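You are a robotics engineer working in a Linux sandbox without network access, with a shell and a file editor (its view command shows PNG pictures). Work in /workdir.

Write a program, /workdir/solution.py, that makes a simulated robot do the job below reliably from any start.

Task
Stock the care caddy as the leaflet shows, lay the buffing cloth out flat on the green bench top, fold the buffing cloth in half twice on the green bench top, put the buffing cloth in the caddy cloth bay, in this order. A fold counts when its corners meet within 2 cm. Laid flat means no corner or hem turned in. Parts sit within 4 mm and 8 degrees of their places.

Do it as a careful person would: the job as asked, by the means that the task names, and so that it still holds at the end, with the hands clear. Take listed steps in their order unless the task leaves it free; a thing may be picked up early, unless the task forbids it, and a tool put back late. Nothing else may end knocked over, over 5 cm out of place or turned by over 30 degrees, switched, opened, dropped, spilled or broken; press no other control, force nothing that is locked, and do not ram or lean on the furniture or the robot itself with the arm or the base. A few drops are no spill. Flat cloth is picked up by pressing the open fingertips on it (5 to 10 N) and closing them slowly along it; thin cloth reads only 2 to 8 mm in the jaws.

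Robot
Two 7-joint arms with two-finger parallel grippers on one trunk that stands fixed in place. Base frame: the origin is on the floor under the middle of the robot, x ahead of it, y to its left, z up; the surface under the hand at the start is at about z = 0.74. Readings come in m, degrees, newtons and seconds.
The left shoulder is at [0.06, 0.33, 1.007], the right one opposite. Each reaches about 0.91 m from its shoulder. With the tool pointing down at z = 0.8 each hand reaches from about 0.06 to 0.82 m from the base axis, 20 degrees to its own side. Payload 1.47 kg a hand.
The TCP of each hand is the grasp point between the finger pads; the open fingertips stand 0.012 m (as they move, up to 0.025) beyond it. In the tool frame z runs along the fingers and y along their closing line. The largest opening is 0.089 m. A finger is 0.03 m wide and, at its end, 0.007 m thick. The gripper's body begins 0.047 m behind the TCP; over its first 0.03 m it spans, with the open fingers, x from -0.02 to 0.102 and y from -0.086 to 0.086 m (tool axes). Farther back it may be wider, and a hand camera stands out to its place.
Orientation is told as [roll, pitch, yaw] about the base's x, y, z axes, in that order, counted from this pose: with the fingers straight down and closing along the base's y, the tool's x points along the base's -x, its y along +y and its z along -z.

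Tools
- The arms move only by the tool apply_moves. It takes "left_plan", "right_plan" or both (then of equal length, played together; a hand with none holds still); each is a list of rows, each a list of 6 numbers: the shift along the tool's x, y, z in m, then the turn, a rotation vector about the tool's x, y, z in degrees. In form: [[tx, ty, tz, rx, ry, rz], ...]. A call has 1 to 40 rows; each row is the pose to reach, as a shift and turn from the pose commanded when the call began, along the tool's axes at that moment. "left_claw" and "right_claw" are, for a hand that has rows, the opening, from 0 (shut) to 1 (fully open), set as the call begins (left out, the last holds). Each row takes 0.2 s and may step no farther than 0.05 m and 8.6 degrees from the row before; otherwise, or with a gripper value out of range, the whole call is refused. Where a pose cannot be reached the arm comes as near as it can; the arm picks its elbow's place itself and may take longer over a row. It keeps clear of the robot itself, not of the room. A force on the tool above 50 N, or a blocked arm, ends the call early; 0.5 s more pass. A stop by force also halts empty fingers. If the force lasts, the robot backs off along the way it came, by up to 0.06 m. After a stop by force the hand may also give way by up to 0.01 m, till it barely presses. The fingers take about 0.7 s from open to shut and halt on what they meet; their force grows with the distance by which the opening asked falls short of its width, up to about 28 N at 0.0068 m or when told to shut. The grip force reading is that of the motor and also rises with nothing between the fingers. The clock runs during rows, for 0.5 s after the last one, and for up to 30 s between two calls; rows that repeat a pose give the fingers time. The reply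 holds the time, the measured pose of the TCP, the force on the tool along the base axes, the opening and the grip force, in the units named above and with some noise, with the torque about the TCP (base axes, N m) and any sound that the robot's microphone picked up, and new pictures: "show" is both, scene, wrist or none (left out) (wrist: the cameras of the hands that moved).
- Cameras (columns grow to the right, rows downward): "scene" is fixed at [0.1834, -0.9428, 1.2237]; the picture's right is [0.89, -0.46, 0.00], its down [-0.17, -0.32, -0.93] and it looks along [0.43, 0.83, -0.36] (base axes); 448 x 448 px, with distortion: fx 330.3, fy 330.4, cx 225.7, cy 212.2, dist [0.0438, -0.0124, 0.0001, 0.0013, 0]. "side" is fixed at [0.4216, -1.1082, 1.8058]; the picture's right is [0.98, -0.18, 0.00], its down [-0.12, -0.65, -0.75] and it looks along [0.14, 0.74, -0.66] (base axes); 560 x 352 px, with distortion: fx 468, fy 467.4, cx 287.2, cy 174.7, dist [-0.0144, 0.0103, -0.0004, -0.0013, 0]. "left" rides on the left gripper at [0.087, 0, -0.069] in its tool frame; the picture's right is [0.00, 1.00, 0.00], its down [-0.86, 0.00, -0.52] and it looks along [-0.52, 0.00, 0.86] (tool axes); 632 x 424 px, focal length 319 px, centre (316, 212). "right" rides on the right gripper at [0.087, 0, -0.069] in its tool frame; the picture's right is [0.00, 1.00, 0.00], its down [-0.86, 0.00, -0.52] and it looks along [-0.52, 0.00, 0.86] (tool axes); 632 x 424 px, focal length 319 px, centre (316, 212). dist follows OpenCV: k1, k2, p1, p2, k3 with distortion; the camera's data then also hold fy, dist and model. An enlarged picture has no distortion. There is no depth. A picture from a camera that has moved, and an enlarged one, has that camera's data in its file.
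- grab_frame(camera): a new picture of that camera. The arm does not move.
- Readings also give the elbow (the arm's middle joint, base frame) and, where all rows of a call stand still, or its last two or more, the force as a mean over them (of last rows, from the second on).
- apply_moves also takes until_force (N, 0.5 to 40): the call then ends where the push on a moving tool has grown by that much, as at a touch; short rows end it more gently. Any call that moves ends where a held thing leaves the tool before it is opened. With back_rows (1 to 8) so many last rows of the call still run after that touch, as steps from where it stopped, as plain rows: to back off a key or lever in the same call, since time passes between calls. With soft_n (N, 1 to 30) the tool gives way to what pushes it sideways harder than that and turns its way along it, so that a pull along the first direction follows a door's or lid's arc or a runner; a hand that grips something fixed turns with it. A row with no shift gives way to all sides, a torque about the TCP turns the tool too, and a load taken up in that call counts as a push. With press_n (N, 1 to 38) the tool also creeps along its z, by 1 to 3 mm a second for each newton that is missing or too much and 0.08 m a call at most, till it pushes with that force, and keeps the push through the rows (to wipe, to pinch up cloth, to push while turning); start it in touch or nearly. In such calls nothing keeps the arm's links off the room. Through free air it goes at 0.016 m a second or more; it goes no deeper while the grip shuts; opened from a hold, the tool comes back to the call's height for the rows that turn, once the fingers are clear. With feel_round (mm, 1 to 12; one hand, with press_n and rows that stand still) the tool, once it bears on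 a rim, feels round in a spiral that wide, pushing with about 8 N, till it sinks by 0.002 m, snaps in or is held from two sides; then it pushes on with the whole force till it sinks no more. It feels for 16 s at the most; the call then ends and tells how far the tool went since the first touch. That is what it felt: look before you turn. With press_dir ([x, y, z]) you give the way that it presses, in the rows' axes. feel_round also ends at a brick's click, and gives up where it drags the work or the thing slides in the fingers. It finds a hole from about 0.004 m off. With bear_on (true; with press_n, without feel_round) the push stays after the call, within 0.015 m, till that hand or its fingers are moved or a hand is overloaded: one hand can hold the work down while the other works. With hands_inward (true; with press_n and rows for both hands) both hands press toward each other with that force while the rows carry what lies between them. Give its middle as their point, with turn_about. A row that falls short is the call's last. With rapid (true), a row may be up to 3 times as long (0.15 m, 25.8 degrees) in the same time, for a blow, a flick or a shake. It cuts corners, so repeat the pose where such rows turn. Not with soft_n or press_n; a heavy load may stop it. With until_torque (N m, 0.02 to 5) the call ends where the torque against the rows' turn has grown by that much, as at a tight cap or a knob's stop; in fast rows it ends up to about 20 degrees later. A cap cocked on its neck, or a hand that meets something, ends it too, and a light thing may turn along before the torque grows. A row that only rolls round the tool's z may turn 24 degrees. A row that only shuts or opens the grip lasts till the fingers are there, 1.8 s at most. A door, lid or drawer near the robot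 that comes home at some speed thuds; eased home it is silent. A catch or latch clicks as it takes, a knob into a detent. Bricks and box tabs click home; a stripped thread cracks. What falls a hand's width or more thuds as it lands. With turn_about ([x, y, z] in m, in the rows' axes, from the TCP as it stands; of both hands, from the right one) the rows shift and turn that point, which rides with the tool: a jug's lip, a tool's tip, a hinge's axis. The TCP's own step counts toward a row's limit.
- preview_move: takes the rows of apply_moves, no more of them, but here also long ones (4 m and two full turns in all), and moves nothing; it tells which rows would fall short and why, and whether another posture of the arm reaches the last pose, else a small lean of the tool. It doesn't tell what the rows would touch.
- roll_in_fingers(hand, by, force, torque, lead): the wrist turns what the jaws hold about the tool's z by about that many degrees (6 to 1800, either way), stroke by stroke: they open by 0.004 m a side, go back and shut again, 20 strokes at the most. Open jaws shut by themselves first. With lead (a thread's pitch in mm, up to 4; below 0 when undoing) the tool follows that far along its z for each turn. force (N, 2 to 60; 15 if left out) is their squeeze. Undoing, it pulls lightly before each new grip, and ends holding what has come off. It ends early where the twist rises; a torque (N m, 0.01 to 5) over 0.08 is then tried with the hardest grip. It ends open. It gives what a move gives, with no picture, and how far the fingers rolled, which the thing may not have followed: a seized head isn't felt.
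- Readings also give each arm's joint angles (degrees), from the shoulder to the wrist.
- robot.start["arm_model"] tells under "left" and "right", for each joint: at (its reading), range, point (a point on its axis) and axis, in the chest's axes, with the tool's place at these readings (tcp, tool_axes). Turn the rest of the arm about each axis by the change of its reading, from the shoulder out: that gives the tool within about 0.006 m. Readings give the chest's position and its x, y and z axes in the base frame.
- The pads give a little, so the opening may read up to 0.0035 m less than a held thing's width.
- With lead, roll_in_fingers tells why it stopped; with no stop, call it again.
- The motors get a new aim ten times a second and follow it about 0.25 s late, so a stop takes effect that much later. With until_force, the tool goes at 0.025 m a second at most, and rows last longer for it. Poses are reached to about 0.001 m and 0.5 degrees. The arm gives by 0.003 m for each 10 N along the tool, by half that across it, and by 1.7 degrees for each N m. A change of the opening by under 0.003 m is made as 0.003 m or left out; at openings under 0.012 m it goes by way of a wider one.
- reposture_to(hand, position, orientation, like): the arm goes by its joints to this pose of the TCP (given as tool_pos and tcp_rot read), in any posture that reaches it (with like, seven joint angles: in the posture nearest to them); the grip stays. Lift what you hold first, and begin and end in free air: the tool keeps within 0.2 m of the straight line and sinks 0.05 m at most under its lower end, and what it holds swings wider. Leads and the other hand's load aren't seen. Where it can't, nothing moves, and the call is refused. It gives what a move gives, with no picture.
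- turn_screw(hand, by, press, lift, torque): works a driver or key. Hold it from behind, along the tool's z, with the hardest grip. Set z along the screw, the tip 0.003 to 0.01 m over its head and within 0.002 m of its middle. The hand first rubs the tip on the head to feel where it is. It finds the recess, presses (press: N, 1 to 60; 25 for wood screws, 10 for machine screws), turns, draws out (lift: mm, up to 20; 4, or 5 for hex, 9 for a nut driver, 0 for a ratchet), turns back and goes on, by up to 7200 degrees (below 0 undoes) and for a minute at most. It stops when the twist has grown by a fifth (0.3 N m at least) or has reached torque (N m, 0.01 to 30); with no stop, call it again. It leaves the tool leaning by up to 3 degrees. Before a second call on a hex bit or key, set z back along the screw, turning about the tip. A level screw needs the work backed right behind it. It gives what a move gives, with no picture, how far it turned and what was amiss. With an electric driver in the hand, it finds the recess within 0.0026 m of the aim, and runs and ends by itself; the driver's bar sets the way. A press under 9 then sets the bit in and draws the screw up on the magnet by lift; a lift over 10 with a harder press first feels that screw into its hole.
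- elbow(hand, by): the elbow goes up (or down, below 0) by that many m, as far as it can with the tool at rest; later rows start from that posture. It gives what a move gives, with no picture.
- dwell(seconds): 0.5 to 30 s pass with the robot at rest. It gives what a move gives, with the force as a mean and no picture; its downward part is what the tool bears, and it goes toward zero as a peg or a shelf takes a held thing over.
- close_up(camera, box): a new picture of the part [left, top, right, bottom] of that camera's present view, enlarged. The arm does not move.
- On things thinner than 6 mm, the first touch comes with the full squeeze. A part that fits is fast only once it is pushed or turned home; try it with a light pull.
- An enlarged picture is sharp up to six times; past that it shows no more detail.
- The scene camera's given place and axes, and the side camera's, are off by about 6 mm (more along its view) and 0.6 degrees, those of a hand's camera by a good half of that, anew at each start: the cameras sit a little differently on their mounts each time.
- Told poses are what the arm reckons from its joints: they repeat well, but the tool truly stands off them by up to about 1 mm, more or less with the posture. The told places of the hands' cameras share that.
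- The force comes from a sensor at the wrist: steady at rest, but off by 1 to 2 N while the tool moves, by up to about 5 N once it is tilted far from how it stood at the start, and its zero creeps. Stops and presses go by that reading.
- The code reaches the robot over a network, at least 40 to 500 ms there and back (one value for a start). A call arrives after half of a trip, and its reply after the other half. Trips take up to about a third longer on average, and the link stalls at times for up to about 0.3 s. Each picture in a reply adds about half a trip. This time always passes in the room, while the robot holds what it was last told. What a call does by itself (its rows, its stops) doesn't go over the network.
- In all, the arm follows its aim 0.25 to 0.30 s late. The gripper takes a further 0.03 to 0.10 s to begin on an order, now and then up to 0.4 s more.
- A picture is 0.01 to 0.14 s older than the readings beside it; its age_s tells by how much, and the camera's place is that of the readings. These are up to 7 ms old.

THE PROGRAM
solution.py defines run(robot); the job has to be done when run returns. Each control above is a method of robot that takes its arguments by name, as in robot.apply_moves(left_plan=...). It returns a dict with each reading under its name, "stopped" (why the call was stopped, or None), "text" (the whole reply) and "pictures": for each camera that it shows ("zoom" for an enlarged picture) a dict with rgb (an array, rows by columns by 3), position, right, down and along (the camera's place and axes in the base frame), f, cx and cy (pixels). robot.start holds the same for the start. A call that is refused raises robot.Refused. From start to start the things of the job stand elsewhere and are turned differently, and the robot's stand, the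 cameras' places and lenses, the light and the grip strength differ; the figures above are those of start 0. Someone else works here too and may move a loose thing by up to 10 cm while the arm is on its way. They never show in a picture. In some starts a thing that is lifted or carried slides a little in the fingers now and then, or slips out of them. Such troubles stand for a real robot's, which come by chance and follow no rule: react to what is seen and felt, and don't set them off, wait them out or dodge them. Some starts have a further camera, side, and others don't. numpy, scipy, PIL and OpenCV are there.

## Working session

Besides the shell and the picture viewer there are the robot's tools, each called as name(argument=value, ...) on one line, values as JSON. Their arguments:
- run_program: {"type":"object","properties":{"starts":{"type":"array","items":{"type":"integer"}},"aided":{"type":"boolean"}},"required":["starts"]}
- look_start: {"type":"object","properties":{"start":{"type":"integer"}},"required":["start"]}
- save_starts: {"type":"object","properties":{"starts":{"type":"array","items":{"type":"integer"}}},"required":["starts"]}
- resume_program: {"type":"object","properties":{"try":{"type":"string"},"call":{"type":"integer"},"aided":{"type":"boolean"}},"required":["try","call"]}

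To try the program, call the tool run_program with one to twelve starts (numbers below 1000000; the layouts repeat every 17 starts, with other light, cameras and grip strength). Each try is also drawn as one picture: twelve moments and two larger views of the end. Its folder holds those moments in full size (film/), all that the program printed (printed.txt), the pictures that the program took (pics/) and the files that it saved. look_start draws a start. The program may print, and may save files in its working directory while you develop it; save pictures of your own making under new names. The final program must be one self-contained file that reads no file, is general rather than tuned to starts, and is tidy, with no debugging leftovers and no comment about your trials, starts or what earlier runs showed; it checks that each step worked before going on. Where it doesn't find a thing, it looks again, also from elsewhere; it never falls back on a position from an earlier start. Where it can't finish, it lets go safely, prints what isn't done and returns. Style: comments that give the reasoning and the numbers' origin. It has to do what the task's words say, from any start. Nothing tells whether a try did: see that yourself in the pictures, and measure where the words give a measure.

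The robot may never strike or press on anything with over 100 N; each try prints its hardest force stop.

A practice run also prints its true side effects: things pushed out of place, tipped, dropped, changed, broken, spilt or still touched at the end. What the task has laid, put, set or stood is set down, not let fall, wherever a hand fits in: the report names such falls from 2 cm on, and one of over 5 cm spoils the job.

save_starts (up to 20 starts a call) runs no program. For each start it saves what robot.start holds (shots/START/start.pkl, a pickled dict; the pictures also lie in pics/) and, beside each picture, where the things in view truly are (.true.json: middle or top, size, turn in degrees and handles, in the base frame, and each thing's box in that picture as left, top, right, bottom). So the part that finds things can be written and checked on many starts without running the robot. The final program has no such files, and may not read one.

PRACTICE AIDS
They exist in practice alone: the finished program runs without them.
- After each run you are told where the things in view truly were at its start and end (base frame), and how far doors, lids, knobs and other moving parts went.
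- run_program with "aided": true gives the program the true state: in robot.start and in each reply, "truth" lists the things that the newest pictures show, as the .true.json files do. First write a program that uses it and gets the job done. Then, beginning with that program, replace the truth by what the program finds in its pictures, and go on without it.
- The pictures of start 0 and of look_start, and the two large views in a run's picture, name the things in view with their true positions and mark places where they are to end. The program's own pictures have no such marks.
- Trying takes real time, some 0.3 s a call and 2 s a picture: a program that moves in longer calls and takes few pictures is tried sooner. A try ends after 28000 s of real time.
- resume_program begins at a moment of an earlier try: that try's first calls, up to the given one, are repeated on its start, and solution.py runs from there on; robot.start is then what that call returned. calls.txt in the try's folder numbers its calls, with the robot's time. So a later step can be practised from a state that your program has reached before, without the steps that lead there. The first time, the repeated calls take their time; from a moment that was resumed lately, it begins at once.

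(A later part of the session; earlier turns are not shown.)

```bash
cd /workdir; sed -n '420,700p' dev/g_cloth.py
```

```text
        rig, other = self.rig, OTHER[hand]
        pos, rot = rig.pose(other)
        arm = [pos + box_points(box, 0.05) @ rot.T for box in hand_boxes(rig.opening(other))]
        arm += [centre + radius * np.vstack([np.eye(3), -np.eye(3)]) * 1.3
                for centre, radius in zip(*rig.chain[other].spheres(rig.joints()[other])) if radius]
        mask = view.without(arm, base=self.bench.mask(view))
        pixels = Outline.paint(view, mask, view.without([self.bench.caddy.corners()], base=np.ones_like(mask)) == 0)
        return None if pixels is None else Outline(view, pixels, mask, z)

    def look(self):
        """The cloth's outline, from above and enlarged."""
        rig = self.rig
        for spot in (self.spot, self.middle, self.middle + (0.1, 0.15, 0), self.middle + (0, -0.25, 0)):
            for last in (False, False, True):
                z = self.bench.caddy.height(spot) + (0.002, 0.004, 0.008)[self.folds or 0]      # the height of its edges
                hand = self.hover(spot)
                view = hand_view(rig, hand)
                outline = self.outline(hand, view, z)
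                if outline is None:
                    break
                if outline.whole or last or self.holding or np.linalg.norm((outline.middle - spot)[:2]) < 0.02:
                    self.spot = outline.middle
                    rows, columns = np.nonzero(outline.pixels)
                    box = np.clip([columns.min() - 14, rows.min() - 14, columns.max() + 14, rows.max() + 14],
                                  0, view.rgb.shape[1::-1] * 2)
                    view = hand_view(rig, hand, rig.call("close_up", camera=hand, box=box.tolist()))
                    return self.outline(hand, view, z) or outline
                spot = outline.middle
        raise Failed("the cloth is not to be seen")

    def neat(self, outline, folds):
        """Whether this is the outline of the cloth lying flat (0), or in half once or twice. A hem
        turned in makes a side short. Corners 0.02 m apart make a side of the fold 0.01 m long."""
        corners, stray = outline.quadrangle()
        sides = np.linalg.norm(corners - np.roll(corners, 1, 0), axis=1)
        sizes = SIDE * np.array([(1, 1, 1, 1), (1, 0.5, 1, 0.5), (0.5, 0.5, 0.5, 0.5)][folds])
        off = min(np.abs(sides - np.roll(sizes, shift)).max() for shift in (0, 1))
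        skew = abs(np.linalg.norm(corners[0] - corners[2]) - np.linalg.norm(corners[1] - corners[3]))
        if folds == 2 and self.in_bay(outline):     # the bite at its fold leaves a hump, which draws that side in
            return outline.whole and 0.1 < sides.min() and sides.max() < SIDE / 2 + 0.016 and stray < 0.025
        return outline.whole and stray < (0.011, 0.016, 0.016)[folds] and off < (0.01, 0.014, 0.018)[folds] and skew < (0.02, 0.02, 0.025)[folds]

    def loose_corners(self, outline):
        """The corners of the folded cloth's outline at which its own corners lie: those away from the folds."""
        corners = outline.quadrangle()[0]
        return corners[np.argsort(corners @ sum(self.spines[:self.folds]))[:3 - self.folds]]

    def stacked(self, outline):
        """Whether all four layers reach into the loose corner, which no picture from above can
        tell. The fingertips are pressed on its last 0.014 m either way, and then farther in."""
        corners, (corner,) = outline.quadrangle()[0], self.loose_corners(outline)
        sides = sorted(corners - corner, key=np.linalg.norm)[1:3]
        ways = sorted(itertools.permutations(map(unit, sides)), key=lambda ways: abs(ways[0][0]))
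        # Upright, the tips reach 0.015 m across from their point; leaning, they touch only there. A wall may be near.
        stands = ((0.007, -0.001, 0), (0.007, 0.003, 0), (0.007, 0.013, 10), (0.007, 0.007, 0), (0.012, 0.013, 10), (0.012, 0.012, 0))
        for (ahead, aside, lean), (along, across) in itertools.product(stands, ways):
            point = at(corner + ahead * along + aside * across, self.bench.caddy.height(outline.centre))
            plan = self.plan_for_one([point, point + 0.045 * along + 0.055 * across], bearing(along), openings=(0.0, 0.0), least=lean)
            if plan is not None and (lean or all(path[1][1][2, 2] < -0.995 for path in plan[0].values())):
                edge, within = self.feel(plan)
                self.debug("felt", [], (edge * 10, within * 10), (ahead, aside, lean / 1e3), point, along)
                return edge > within - 0.00045      # under that push a layer is about 1 mm thick
        return True

    def tips(self, outline):
        """The outline's tips. Where a fold ends it may look like a corner, so what is known counts for more."""
        tips = outline.tips()
        for tip in tips if len(self.known) else ():
            tip.merit = 1.0 if np.linalg.norm((self.known - tip.point)[:, :2], axis=1).min() < 0.025 else 0.1 * tip.merit
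        return tips

    # -- finding two corners of a hem -----------------------------------------------------
    def trails(self, hand):
        """Ways for the fingertips to trail the hanging cloth across the bench, the best first."""
        high, head = BENCH + self.DRAWN + 0.02, at((max(self.near + 0.19, 0.5), self.right + 0.315), BENCH + 0.016)
        tail = at((max(self.near + 0.08, 0.42), self.right - 0.035), high)
        if hand == "right":
            return [[at(self.middle + (0, 0.1, 0), high), at(tail + (0.05, 0.05, 0), head[2])]]
        return [[tail, head - (0.06, 0, 0)]]

    def draw_out(self, outline):
        """One hand lifts the cloth by what looks most like a corner, and trails it across the bench.
        The left one keeps its hold then; the right one only brings it within the other's reach."""
        def rating(tip):
            tries = sum(np.linalg.norm(tip.point - point) < 0.02 for point in self.spent)
            return tip.merit + 3 * np.linalg.norm(tip.point - outline.centre) - 1.5 * tries

        places = [(tip.point, bearing(tip.inward), tip.merit) for tip in sorted(self.tips(outline), key=rating, reverse=True)]
        for hand in HANDS:
            self.bench.park(OTHER[hand])
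            for (place, inward, merit), trail, askew in itertools.product(places[:5] + [(outline.centre, 0, 0)],
                                                                          self.trails(hand), (0, 45, -45, 90)):
                point = outline.bite(place, inward + askew, self.BITE)
                if point is None:
                    continue
                point[2] = self.bench.caddy.height(point)
                points = [point, at(point, BENCH + 0.2)] + trail
                routes = [self.route(hand, points, inward + askew + side, wrap(170 - inward - askew - side)) for side in (90, -90)]
                plan = self.plan({hand: sorted(filter(None, routes), key=lambda path: round(path[1][1][2, 2], 1))})
                if plan is None:
                    continue
                self.debug("trail", [], place, (askew / 1e3, merit, len(trail) / 1e3))
                self.spent.append(place)
                if self.pinch(*plan, self.LIGHT):
                    self.way, self.cornered = unit(at(trail[-1] - trail[0], 0)), [hand] * bool(merit > 0.5)
                    self.joins, self.opened = 0, False
                    self.moved(at(trail[-1] - 0.19 * self.way, BENCH))
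                    self.carry(part_of(plan[0], 2, None), step=0.04)
                    self.debug("trailed", [hand])
                    if hand == "right":
                        self.set_down()
                return
        raise Failed("no hand can get at the cloth")

    def take_second(self, outline):
        """One hand holds the cloth, which has trailed behind it. What trailed farthest is one of its own corners,
        and lies smooth: the other hand takes that, and both lay it down. Hung from any point and such a corner,
        the cloth lands as a triangle. Its apex is the corner next to that one, so the second time they have a hem."""
        (keeper,), taker, self.joins = self.holding, OTHER[self.holding[0]], self.joins + 1
        held = at(self.fingertip(keeper), outline.z)
        tips = sorted((tip for tip in outline.tips() if np.linalg.norm(tip.point - held) > 0.165),
                      key=lambda tip: (tip.point - held) @ self.way - 0.08 * tip.merit)
        self.debug("drawn", [keeper], *[(tip.merit, np.linalg.norm(tip.point - held), (held - tip.point) @ self.way) for tip in tips[:4]])
        for tip in tips[:2] if self.held() and outline.area < 0.64 * SIDE ** 2 and self.joins < 6 else ():
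            tries = sum(np.linalg.norm(tip.point - point) < 0.03 for point in self.spent)
            plan = tries < 2 and (held - tip.point) @ self.way > 0.09 and self.join_plan(outline, tip)
            if plan:
                paths, joints = plan
                self.debug("join", [], tip.point, (tip.merit,))
                self.spent.append(tip.point)
                self.carry({keeper: paths[keeper][1:2]})
                self.rig.swing_elbow(keeper, joints[keeper])
                if self.pinch({taker: paths[taker]}, joints, self.LIGHT, thickest=1.0 if tries else self.SINGLE):
                    self.cornered.append(taker)
                    self.stretch_and_lay(paths)
                return
        self.bench.park(taker)
        if self.rest and self.held():
            self.unroll(self.rest)
        self.set_down()

    def join_plan(self, outline, tip):
        """A plan for the free hand to take that tip, and for both to lay the cloth; or None."""
        rig, (keeper,), taker = self.rig, self.holding, OTHER[self.holding[0]]
        held, yaw = at(self.fingertip(keeper), BENCH + 0.012), bearing(-rig.pose(keeper)[1][:, 0])
        line = bearing(tip.point - held) + 180 * (keeper == "right")        # from the left hand to the right one
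        if self.rest and np.linalg.norm(tip.point - held) < 0.3:
            twist, courses = self.twist(tip, line), self.courses(heading(0))
            closings = [self.closing(tip, line, askew) + twist for askew in (0, 45)]
        else:
            # The half of the triangle that hangs nearer to the robot will lie on top. The pleat is made along its hem.
            twist, end = 0, np.clip(self.near + 0.21, 0.53, 0.65)
            courses = [(self.edge, end - back, 0.18) for back in (0, 0.03)]       # 0.18 m of a triangle hang
            courses += [(max(end - back - 0.22, self.near - 0.02), end - back) for back in (0, 0.03)]
            closings = [line + by * (1 if taker == "right" else -1) for by in (-45, 0, 90)]
        pinches = [(outline.bite(tip.point, closing, self.BITE), closing) for closing in closings]
        pinches = sorted((p for p in pinches if p[0] is not None), key=lambda p: max(np.linalg.norm(p[0] - tip.point), 0.052))
        for (pinch, closing), least in itertools.product(pinches, (0, 10)):
            lean = {"partner": line + 180 * (taker == "right") + twist, "least": least} if least else {}
            if not self.plan({keeper: [[rig.pose(keeper)] * 2], taker: self.routes(taker, [at(pinch, BENCH)], closing, **lean)}):
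                continue
            ends, turned = {keeper: held, taker: at(pinch, BENCH)}, wrap(-90 - line)
            for course in courses:
                points = self.lay_points([ends[hand] for hand in HANDS], *course)
                taking = self.routes(taker, points[taker], closing, turned - twist, **lean)
                keeping = (self.route(keeper, points[keeper], yaw, turned + by, (0.01, 0.02)) for by in (0, 35, -35))
                plan = taking and self.plan({keeper: [path[1:2] + path[1:] for path in keeping if path], taker: taking})
                if plan:
                    return plan
        return None

    # -- laying it out flat -----------------------------------------------------------
    def pairs(self, outline):
        """Pairs of tips that may be the ends of a hem, one for the left hand and one for the right; the likeliest first."""
        rated, mostly_open = [], outline.area > 0.6 * SIDE ** 2
        for a, b in itertools.permutations(self.tips(outline), 2):
            way, length = unit(b.point - a.point), np.linalg.norm(b.point - a.point)
            if way[1] > 0.15 or length < 0.16:
                continue
            angles = np.degrees(np.arccos(np.clip([a.inward @ way, -b.inward @ way], -1, 1)))
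            angles *= np.sign(cross2(way, np.array([a.inward, b.inward]))) * np.sign(cross2(way, outline.centre - a.point))
            across = cross2(way, outline.points - a.point[:2])
            beyond = min(across.max(), -across.min())       # a hem has all of the cloth on one side
            hem = np.exp(-(max(abs(length - 0.28) - 0.02, 0) / 0.03) ** 2 - (((angles - 45) / 40) ** 2).sum() - (beyond / 0.05) ** 2)
            merits = (0.1 + a.merit) * (0.1 + b.merit)
            if mostly_open:
                # Laid by its near hem, it is turned over, and what was tucked under
                # comes out. A side that lies straight and is short ends at a fold.
                merits *= (1 - 0.7 * unit((a.point + b.point) / 2 - outline.centre)[0]) * np.interp(length, (0.245, 0.275), (0.15, 1))
            tries = sum(np.linalg.norm(tip.point - point) < 0.03 for tip in (a, b) for point in self.spent)
            if hem > 0.01 if mostly_open else hem > 0.15 and max(a.merit, b.merit) > 0.5 and tries < 2:
                rated.append((merits * hem * 0.6 ** tries * (1 - 0.3 * way[1]), a, b))
        return [pair for _, *pair in sorted(rated, key=lambda r: -r[0])]

    def courses(self, way):
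        """Courses on which to lay the cloth along that way, the best first: the x at which it begins to
        come down, and the x at which the fingertips land. As far apart as what hangs, they land it taut."""
        courses = [(self.near + back, self.near + back + travel) for back, travel in ((0, 0.25), (0, 0.22), (0.02, 0.2), (0.03, 0.16))]
        if way[0] < 0:
            return [(end + 0.06, start + 0.08) for start, end in courses]
        return [(self.edge, self.near + 0.24), (self.edge, self.near + 0.21)] + courses

    def lay_points(self, pinches, start, end, hanging=HANGING):
        """Where the fingertips go that pinch at these points. Side by side they lift
        the cloth till it hangs free, and trail it on that course into its place."""
        left, right = pinches
        way, lap = np.sign(end - start), start < self.front
        stages = [(max(start, self.near), self.HANGING + 0.028)]
        stages += [(start, self.HANGING + 0.028), (start, hanging - 0.05)] if lap else [(start + 0.005 * way, self.HANGING + 0.01)]
        stages += [(end, max(self.HANGING - abs(end - start), 0) + 0.035), (end, 0.016), (end + 0.075 * way, 0.009)]
        span = np.linalg.norm(right - left) * heading(90)
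        y = self.right + 0.015 - max(span[1] - 0.26, 0) / 2
        stages = [np.array([x, y - self.aside * (x < end), BENCH + z]) for x, z in stages]
        shift = stages[0] + span / 2 - (left + right) / 2
        return {hand: [point, at(point + 0.25 * shift, BENCH + 0.12)] + [stage + side * span for stage in stages]
                for hand, point, side in zip(HANDS, pinches, (1, 0))}

    @staticmethod
    def twist(tip, line):
        """By how much the hem at an own corner runs off the line between the hands."""
        return (tip.merit > 0.3) * np.clip(wrap(bearing(tip.inward) - line - 45, 90), -30, 30)

    @staticmethod
    def closing(tip, line, askew):
        """The heading along which the fingers close at an end of a hem. Pleats that run along the hem
        let the cloth hang as a plain sheet; the more they are `askew` to it, the more they turn its sides in."""
        return line + np.copysign(90 - askew, wrap(bearing(tip.inward) - line, 180))

    def lay_plan(self, outline, tips, askew, course):
        """A plan for laying the cloth by these tips, or None."""
        line = bearing(tips[1].point - tips[0].point)
        twists = [self.twist(tip, line) for tip in tips]
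        closings = [self.closing(tip, line, askew) + twist for tip, twist in zip(tips, twists)]
        pinches = [outline.bite(tip.point, closing, self.BITE) for tip, closing in zip(tips, closings)]
        if any(point is None for point in pinches):
            return None
        points = self.lay_points([at(point, BENCH) for point in pinches], *course)
        close = np.linalg.norm(pinches[1] - pinches[0]) < 0.215 and askew == 0      # upright, the wrists need that much
        routes = {}
        for hand, closing, twist, partner in zip(HANDS[::-1], closings[::-1], twists[::-1], (line + 180, line)):
            lean = {"partner": partner + twist, "least": 10} if close else {}
            routes[hand] = self.routes(hand, points[hand], closing, wrap(-90 - line) - twist, **lean)
            if not routes[hand]:
                return None
        return self.plan(routes)

    def lay_out(self, outline):
        """Take a hem in both hands, draw it taut, and lay the cloth down. False if no hem shows or none is in reach."""
        for a, b in self.pairs(outline)[:5]:
            way = heading(180 * (cross2(b.point - a.point, outline.centre - a.point) < 0))
            for askew, course in itertools.product((0, 45), self.courses(way)):
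                plan = self.lay_plan(outline, (a, b), askew, course)
                if plan is not None:
                    self.debug("chose", [], a.point, b.point, (a.merit, b.merit), (askew / 1e3, way[0] / 1e3, abs(course[1] - course[0])))
                    self.spent += [a.point, b.point]
                    # Where it lies double, a light pinch may get the top layer alone, and the rest falls open.
                    opened = outline.area > 0.6 * SIDE ** 2
                    if self.pinch(*plan, self.PRESS if opened else self.LIGHT):
                        self.opened, self.joins = opened, 0
                        self.cornered = [hand for merit, hand in sorted(zip((a.merit, b.merit), HANDS)) if merit > 0.5 and not opened]
                        self.stretch_and_lay(plan[0])
                    return True
        return False

    def stretch_and_lay(self, paths):
        """Lift the cloth; the left hand draws it taut, as far as the wall lets it; then both lay it
        down. Unless they have a hem between them, a hand that has a corner keeps its hold."""
        rig, (pos, rot) = self.rig, paths["left"][3]
        self.moved(self.middle)
        self.way = heading(180 * (paths["right"][-1][0][0] < paths["right"][3][0][0]))

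        def widened(by):
            return {"left": [(p + (0, by, 0), r) for p, r in paths["left"][3:]], "right": paths["right"][3:]}

        def possible(paths):
            return all(self.clear(pose, 0.02) for pose in paths["left"][-3:]) and rig.rehearse(paths, choices=4)

        self.carry(part_of(paths, 2, 4), step=0.03)
        most = min(1.3 * SIDE - (pos[1] - paths["right"][3][0][1]), 0.2)
        most = next((by for by in np.arange(most, 0, -0.02) if possible(widened(by))), 0.0)
        if most and self.held() and rig.prepare({"left": widened(most)["left"][:1]}):
```

```bash
cd /workdir; sed -n '700,915p' dev/g_cloth.py; cat dev/dbg.py
```

```text
        if most and self.held() and rig.prepare({"left": widened(most)["left"][:1]}):
            rig.go("left", pos + (0, most, 0), rot, step=0.005, until_force=2.0)
        self.debug("stretched", HANDS)
        # Eased by 4 mm, the hem lands straight but not under strain.
        paths = widened(max(rig.pose("left")[0][1] - pos[1] - 0.004, 0))
        rig.prepare(paths)
        self.carry(part_of(paths, 0, -2), step=0.03)
        self.carry(part_of(paths, -2, -1))
        cornered = [hand for hand in self.cornered if self.PLEAT < rig.opening(hand) < self.SINGLE + 0.001]
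        hem = len(cornered) == 2 and np.linalg.norm(self.fingertip("left") - self.fingertip("right")) < SIDE - 0.01
        self.cornered = [] if hem else cornered[-1:]
        self.rest = {hand: paths[hand] for hand in self.cornered}
        self.unroll({hand: paths[hand] for hand in HANDS if hand not in self.cornered})

    def shift(self, outline, leeway):
        """Slide the cloth into its place and square it up, under two fingertips set wide apart. False if it is there, give or take
        the leeway (twice that toward the open sides). Once folded, it is turned with its fold to the right, so that the hands can
        take it side by side, and its loose corners will lie away from the bottles."""
        centre, _, angle = cv2.minAreaRect(outline.points.astype(np.float32))
        turned = wrap(-90 - bearing(outline.side(self.spines[0])[1])) if self.folds else -wrap(angle, 90)
        off = np.array([outline.points.min(0) + SIDE / 2, outline.points.max(0) - SIDE / 2]) - self.middle[:2]
        if self.shifts > 2 or off[0].min() > -leeway and off[1].max() < 2 * leeway and (not self.folds or abs(turned) < 20):
            return False
        centre, opening = at(centre, BENCH), 0.07
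        way = unit(self.middle - centre)
        # They stand ahead of its middle, so that most of it is pulled.
        for ahead, closing in itertools.product((0,) if self.folds else (0.06, 0), (90 - turned / 2, -turned / 2)):
            points = [centre + ahead * way, self.middle + turn(UP, np.radians(turned)) @ (ahead * way)]
            plan = self.plan_for_one(points, closing, turned, (opening, opening), turning=(1, 2))
            if plan is not None:
                (hand, (_, start, end)), = plan[0].items()
                self.debug("shift", [], self.middle - centre, (turned / 1e3,))
                self.spot, self.shifts = self.middle, self.shifts + 1
                self.spines = [turn(UP, np.radians(turned)) @ spine for spine in self.spines]
                self.press_on(*plan, bite=opening, press=5)
                self.rig.go(hand, self.rig.pose(hand)[0] + end[0] - start[0], end[1], step=0.01, degrees=3, anyway=True, press_n=5)
                self.lift_off()
                return True
        return False

    def wipe(self, outline):
        """Wipe out what hems show turned in, two at once if both hands get there. One finger holds the cloth
        down; the other goes outward as the hand opens, meets the hem and pushes it over. That draws ridges
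        out too. False if nothing shows but where it was wiped in vain, or if it was twice in a row."""
        vain = [places for places, area in self.wiped if outline.area < area + 0.015 * SIDE ** 2]
        flaps = [(point, way) for point, way in outline.flaps()
                 if len(vain) < 2 and all(np.linalg.norm(point - outline.middle - place) > 0.05 for place in sum(vain, []))]
        options = [dict(zip(HANDS, pair)) for pair in itertools.permutations(flaps[:4], 2) if pair[0][0][1] > pair[1][0][1] + 0.17]
        options += [{hand: flap} for flap in flaps for hand in HANDS[::-1]]
        for aside, strokes in itertools.product((0, 35, -35), options):
            if self.stroke({hand: (at(point, BENCH), way + aside) for hand, (point, way) in strokes.items()}):
                self.wiped.append(([point - outline.middle for point, _ in strokes.values()], outline.area))
                return True
        return False

    # -- folding and putting away -------------------------------------------------------
    def fold(self, outline):
        """Both hands pinch up the cloth's middle line at its ends, so each corner hangs straight below a hand. They draw the
        halves up over the bench's edge, which combs them together, and trail them down. Then the fold faces away from the robot."""
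        hanging, middles = self.HANGING / 2, outline.middles()
        high, end = hanging + 0.03, self.near + hanging + 0.015
        stages = [(self.edge, high), (self.edge, hanging - 0.04), (end, 0.035), (end, 0.016), (end + 0.045, 0.01)]
        lines = [pair for ends in (middles[0::2], middles[1::2]) for pair in (ends, ends[::-1])]
        for left, right in sorted(((a, b) for a, b in lines if (a - b)[1] > -0.05), key=lambda ends: (ends[1] - ends[0])[1]):
            line, half = unit(left - right), np.linalg.norm(left - right) / 2 - 0.017       # the fingers stand just within the sides
            # The half that will lie beneath is given a little more, which it takes up in the bend at the fingertips.
            centre, turned = at((left + right) / 2 + 0.001 * np.cross(UP, line), BENCH), wrap(90 - bearing(line))
            course = [at((x, self.right + 0.02 + half - self.aside * (x < end)), BENCH + z) for x, z in stages]
            course = [centre, centre + high * UP, (centre + high * UP + course[0]) / 2] + course
            across = [line, line, unit(line + heading(90))] + [heading(90)] * len(stages)
            plan = self.plan({hand: self.routes(hand, [point + side * way for point, way in zip(course, across)], -turned, turned, turning=(2, 4))
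                              for hand, side in zip(HANDS, (half, -half))})
            if plan is not None:
                self.debug("fold", [], (turned / 1e3,))
                # A pleat that props the jaws open has taken in more on one side.
                if self.pinch(*plan, self.PRESS, thickest=self.SINGLE + 0.001 if self.misses < 3 else 1.0):
                    self.spines = [heading(0)]
                    self.lay_fold(plan[0], course[-2])
                return True
        return False

    def fold_again(self, outline):
        """The strip is taken by its middle line too, and laid as in `fold`. The hands are so close that their wrists lean apart."""
        hanging, tent = (SIDE - self.WIDE) / 2, 0.055
        high, end = hanging + 0.03, self.near + hanging + 0.015
        # The fingers keep low over the edge: the stiff lower half would bulge forward, if they left it room.
        stages = [(self.edge, high), (self.edge, 0.026), (self.front, 0.016), (end - 0.03, 0.016), (end, 0.027), (end + 0.053, 0.025)]
        first = "left" if self.spines[0][1] > 0 else "right"
        ends = {first: outline.side(self.spines[0])[0], OTHER[first]: outline.side(-self.spines[0])[0]}
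        line = unit(ends["left"] - ends["right"])
        # The leaning fingertips bear on the first fold with their corners. The half that will
        # lie beneath is given a little more, which it takes up in the bend at the fingertips.
        left, right = (ends[hand] - side * (0.007 if hand == first else 0.055) * line for hand, side in zip(HANDS, (1, -1)))
        centre, half = (left + right) / 2 + 0.002 * np.cross(UP, line), np.linalg.norm(left - right) / 2
        course = [at((x, self.right + 0.03 + half - self.aside * (x < end - 0.03)), BENCH + z) for x, z in stages]
        course = [centre, centre + tent * UP, centre + high * UP] + course
        across, turned = [line] * 3 + [heading(90)] * len(stages), wrap(90 - bearing(line))
        points = {hand: [point + side * way for point, way in zip(course, across)] for hand, side in zip(HANDS, (half, -half))}
        # The ridge slopes down to the open side, so the hand there stays low, and leans with it.
        # As the ridge rises, that side swings by some 4 mm toward the far end.
        points[OTHER[first]][:2] = [at(points[OTHER[first]][0] - 0.004 * np.cross(UP, line), BENCH + 0.016)] * 2
        slope = {first: 0, OTHER[first]: 10 * (np.arange(len(course) + 1) < 3)}
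        for least in (20, 25, 30):
            plan = self.plan({hand: self.routes(hand, points[hand], -turned, turned, (self.WIDE, 0.02), partner - turned, least + slope[hand], (3, 4))
                              for hand, partner in zip(HANDS, (-90, 90))})
            if plan is not None:
                self.debug("again", [], (turned / 1e3, least / 1e3))
                # A pleat that props the jaws open is doubled in itself, and hangs askew.
                if self.pinch_double(*plan, first, self.variant("thick", 0.0055) if self.misses < 3 else 1.0):
                    self.spines = [heading(90 if first == "left" else -90), heading(0)]
                    self.lay_fold(part_of(plan[0], 1, None), course[-2])
                return True
        return False

    def lay_fold(self, paths, landing):
        self.folds += 1
        self.moved(at(landing - (0.05, 0, 0), BENCH))
        self.carry(part_of(paths, 2, -2), step=0.03)
        self.carry(part_of(paths, -2, -1))
        self.unroll(paths, pat=True)

    def put_away(self, outline):
        """Take the folded cloth by a deep bite at the fold that faces the caddy. Hanging, the layers would
        fan out. So it is slid in line with the bay, and trailed in over the rim as low as it can be."""
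        self.bench.check_caddy()
        rig, caddy, taken = self.rig, self.bench.caddy, 0.052
        way = heading(np.degrees(caddy.pose[2]) - 90)
        # It goes 6 mm to the far right of the bay's middle, which leaves room to feel the loose corner.
        aim = caddy.point(Caddy.BAY, Caddy.BAY_FLOOR) + 0.006 * (way + np.cross(UP, way))
        rim, end = at(aim - (Caddy.BAY_HALF + 0.006) * way, Caddy.TOP), aim + (SIDE / 4 - taken) * way
        # Beside the jaws the pleat droops by some 0.025 m, which has to clear the rim.
        course = [rim - 0.03 * way + 0.025 * UP, rim + 0.015 * way + 0.025 * UP, rim + 0.045 * way + 0.012 * UP,
                  end + 0.006 * way + 0.028 * UP, end + 0.02 * UP]
        for spine in sorted(self.spines, key=lambda spine: -spine @ way):
            edge, out = outline.side(spine)
            point = self.scoop_point(edge, -out, taken)
            held = at(edge - taken * out, point[2] + 0.01)
            in_line = at(rim + min((held - rim) @ way, -0.1) * way, BENCH + 0.012)
            plan = self.plan_for_one([point, held, in_line] + course, bearing(out), wrap(bearing(way) - bearing(out)),
                                     (taken + self.BESIDE, 0.02), turning=(2, 3))
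            if plan is not None:
                (hand, path), = plan[0].items()
                self.debug("away", [], edge, (len(plan[0].get("left", ())) / 1e3, bearing(out) / 1e3))
                if self.scoop(plan, {hand: -out}, taken, 4):
                    self.moved(aim)
                    self.spines = [turn(UP, np.radians(bearing(way) - bearing(out))) @ spine for spine in self.spines]
                    self.carry({hand: path[2:]})
                    self.debug("laid", self.holding)
                    # Leant back, the hand opens clear of the bottles, and the pleat's far side is free to spring out.
                    leant = turn(np.cross(way, UP), np.radians(28)) @ path[-1][1]
                    pos = fingertips(end + 0.02 * UP, leant)[0]
                    rig.insist({hand: [(pos, leant)]}, step=0.01)
                    ahead = np.sign(leant[:, 1] @ way) * leant[:, 1]
                    rig.insist({hand: [(pos + 0.027 * ahead, leant)]}, step=0.03, grip=0.06, hold=2)
                    self.debug("opened", self.holding)
                    self.lift_off()
                return True
        return False

    def in_bay(self, outline):
        caddy = self.bench.caddy
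        local = (np.c_[outline.points, np.zeros(len(outline.points))] - caddy.point(Caddy.BAY, 0)) @ turn(UP, caddy.pose[2])
        return np.abs(local).max() < Caddy.BAY_HALF + 0.002

    # -- the whole of it ----------------------------------------------------------------
    def advance(self, outline):
        """Make the move that this look calls for. True if none is left."""
        folds = self.folds or 0
        if self.holding:
            self.take_second(outline)
            return False
        tidy = self.neat(outline, folds) and (folds < 2 or self.stacked(outline))
        if tidy or folds == 2 and self.time_left() < self.ROUND and outline.area < SIDE ** 2 / 3:
            if folds == 2 and self.in_bay(outline):
                if not tidy:
                    print("Not done: the cloth is folded and in its bay, but its corners may be over 2 cm apart.")
                return True
            if folds < 2 and self.shift(outline, 0.022):
                return False
            self.folds, self.misses = folds, self.misses + 1
            moved = self.misses < 5 and (self.fold, self.fold_again, self.put_away)[folds](outline)
        else:
            moved = (not folds and outline.area > (0.72 if self.opened else 0.85) * SIDE ** 2
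                     and (self.shift(outline, 0.03 if outline.whole else 0.005) or self.wipe(outline)))
        if not moved:       # a fold that came out untidy, or lies out of reach, is opened and laid flat again
            if folds and outline.area < 1.15 * SIDE ** 2 / 2 ** folds:
                self.known = self.loose_corners(outline)
            self.folds = None
            if folds or not (self.lay_out(outline) or outline.area > 0.6 * SIDE ** 2 and self.shift(outline, 0.022)):
                self.draw_out(outline)
        return False

    def time_left(self):
        return self.PATIENCE - self.rig.now["clock"]

    def stow(self):
        troubles = 0        # in a row
        while troubles < 8 and self.time_left() > (0 if self.folds is None else -self.ROUND / 3):
            try:
                outline = self.look()
                self.debug("sides", [], outline)
                if self.advance(outline):
                    return
                troubles = 0
            except (Failed, self.rig.robot.Refused, ValueError, cv2.error) as trouble:      # the last two: an outline that fits nothing
                print(f"With the cloth: {trouble}.")
                troubles += 1
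                with contextlib.suppress(Failed, self.rig.robot.Refused):
                    self.set_down()
                self.bench.stand_back()
        self.set_down()
        raise Failed("the cloth is not folded and in its bay")


# ======================= DEBUG =======================
import time,pickle,traceback
np.set_printoptions(precision=1,suppress=True,linewidth=170)
_Rig=Rig
class Rig(_Rig):
    def __init__(s,robot):
        super().__init__(robot); s.truth={}; s.t0=time.time(); s.n=0; s.note(robot.start); s.tag=''; s.log=[]
    def note(s,r):
        for t in r.get('truth') or []: s.truth[t['name']]=t
    def call(s,name,**a):
        if name=='reposture_to' and np.abs(np.radians(a['like'])-s.joints()[a['hand']]).max()>1: print('   WIDE',s.n+1,a['hand'],np.degrees(s.joints()[a['hand']]).round(),np.round(a['like']),a['position'])
        try: r=super().call(name,**a)
        except s.robot.Refused as e: print('   REFUSED',name,e,a.get('hand'),a.get('like'),np.degrees(s.joints()[a.get('hand','left')])); raise
        s.note(r); s.n+=1
        if 'other arm' in r['text']: print('   ARMS',round(s.room(s.joints(),[]),3),[np.degrees(q).round().tolist() for q in s.joints().values()])
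        for l in r['text'].split('\n'):
            if not l.startswith(('left_','right_','clock','chest','stops so far','taken','left joints allow','right joints allow')) and 'times; it has' not in l and 'as much as was asked' not in l and l.strip(): s.log.append(f'{s.n} {l}'); QUIET and any(q in l for q in QUIET) or print('   !',s.n,l[:160])
        return r
    def say(s,tag,h):
        r=s.now
        print(f"#{s.n} {tag} t={r['clock']} rt={time.time()-s.t0:.0f} {h[0]} p={r[h+'_tool_pos']} F={r[h+'_wrist_force']} w={r[h+'_gripper_width']} g={r[h+'_finger_force']} sw={np.degrees(Chain.swivel(s.chain[h].forward(s.joints()[h])[2])):.0f}",flush=True)
    def cloth(s):
        t=s.truth['buffing cloth']; print('  cloth',t['own_corners'],t['lies_open'],t['top_z']); return np.array(t['own_corners'])
    def play(s,paths,**k):
        try: return super().play(paths,**k)
        except Failed:
            J=s.joints(); rows=s.rows({h:s.pose(h) for h in paths},paths,0.04,10.)
            for ps in zip(*rows.values()):
                J2=dict(J,**{h:s.chain[h].solve(J[h],*p) for h,p in zip(rows,ps)}); bad=any(q is None for q in J2.values())
                if bad or s.slack(J2,rows)<0 or s.room(J2,rows)<0.008:
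                    print('   WHY',list(rows),[(p[0]*1000).round() for p in ps],[np.degrees(q).round() for q in J.values()],None if bad else (round(s.slack(J2,rows),2),round(s.room(J2,rows),3))); break
                J=J2
            raise
QUIET=['head pan','hardest press']
_hand_view=hand_view
def hand_view(rig,hand,reply=None):
    reply=reply or rig.call('grab_frame',camera=hand)
    v=_hand_view(rig,hand,reply); v.n=rig.n
    import sys
    pickle.dump(dict(pic=reply['pictures'].get('zoom') or reply['pictures'][hand],hand=hand,mount=rig.mount[hand],light=v.light,read={k:x for k,x in rig.now.items() if k not in('pictures','text')},truth=dict(rig.truth),who=sys._getframe(1).f_code.co_name),open(f'p{rig.n:03d}{hand[0]}.pkl','wb'))
    return v
```

```bash
cd /workdir; grep -n "debug\|variant" dev/[a-f]_*.py; which pyflakes; python3 -c "import pyflakes" ; nproc
```

```text
dev/d_bench.py:118:            self.debug_seat("BOXED", hand)
dev/d_bench.py:304:        self.debug_seat(part.key,(pose[0]-seat[0])*1e3,round(agreed,2),round(likeness,2))
dev/e_stock.py:193:        bench.debug_seat("shift", part.key, grasp.yaw, grasp.pitch, opening, goal[0] * 1e3)
dev/e_stock.py:226:        bench.debug_seat("drag", part.key, shift * 1e3)
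dev/e_stock.py:254:        self.debug0(locals())
dev/e_stock.py:278:        self.debug_dy = shift[0]
dev/e_stock.py:308:        self.debug(locals())
dev/e_stock.py:343:            bench.debug_seat('no carry',goal is None)
dev/e_stock.py:364:            self.debug2(locals())
2which: no pyflakes in (/usr/local/sbin:/usr/local/bin:/usr/sbin:/usr/bin:/sbin:/bin)
Traceback (most recent call last):
  File "<string>", line 1, in <module>
    import pyflakes
ModuleNotFoundError: No module named 'pyflakes'
```

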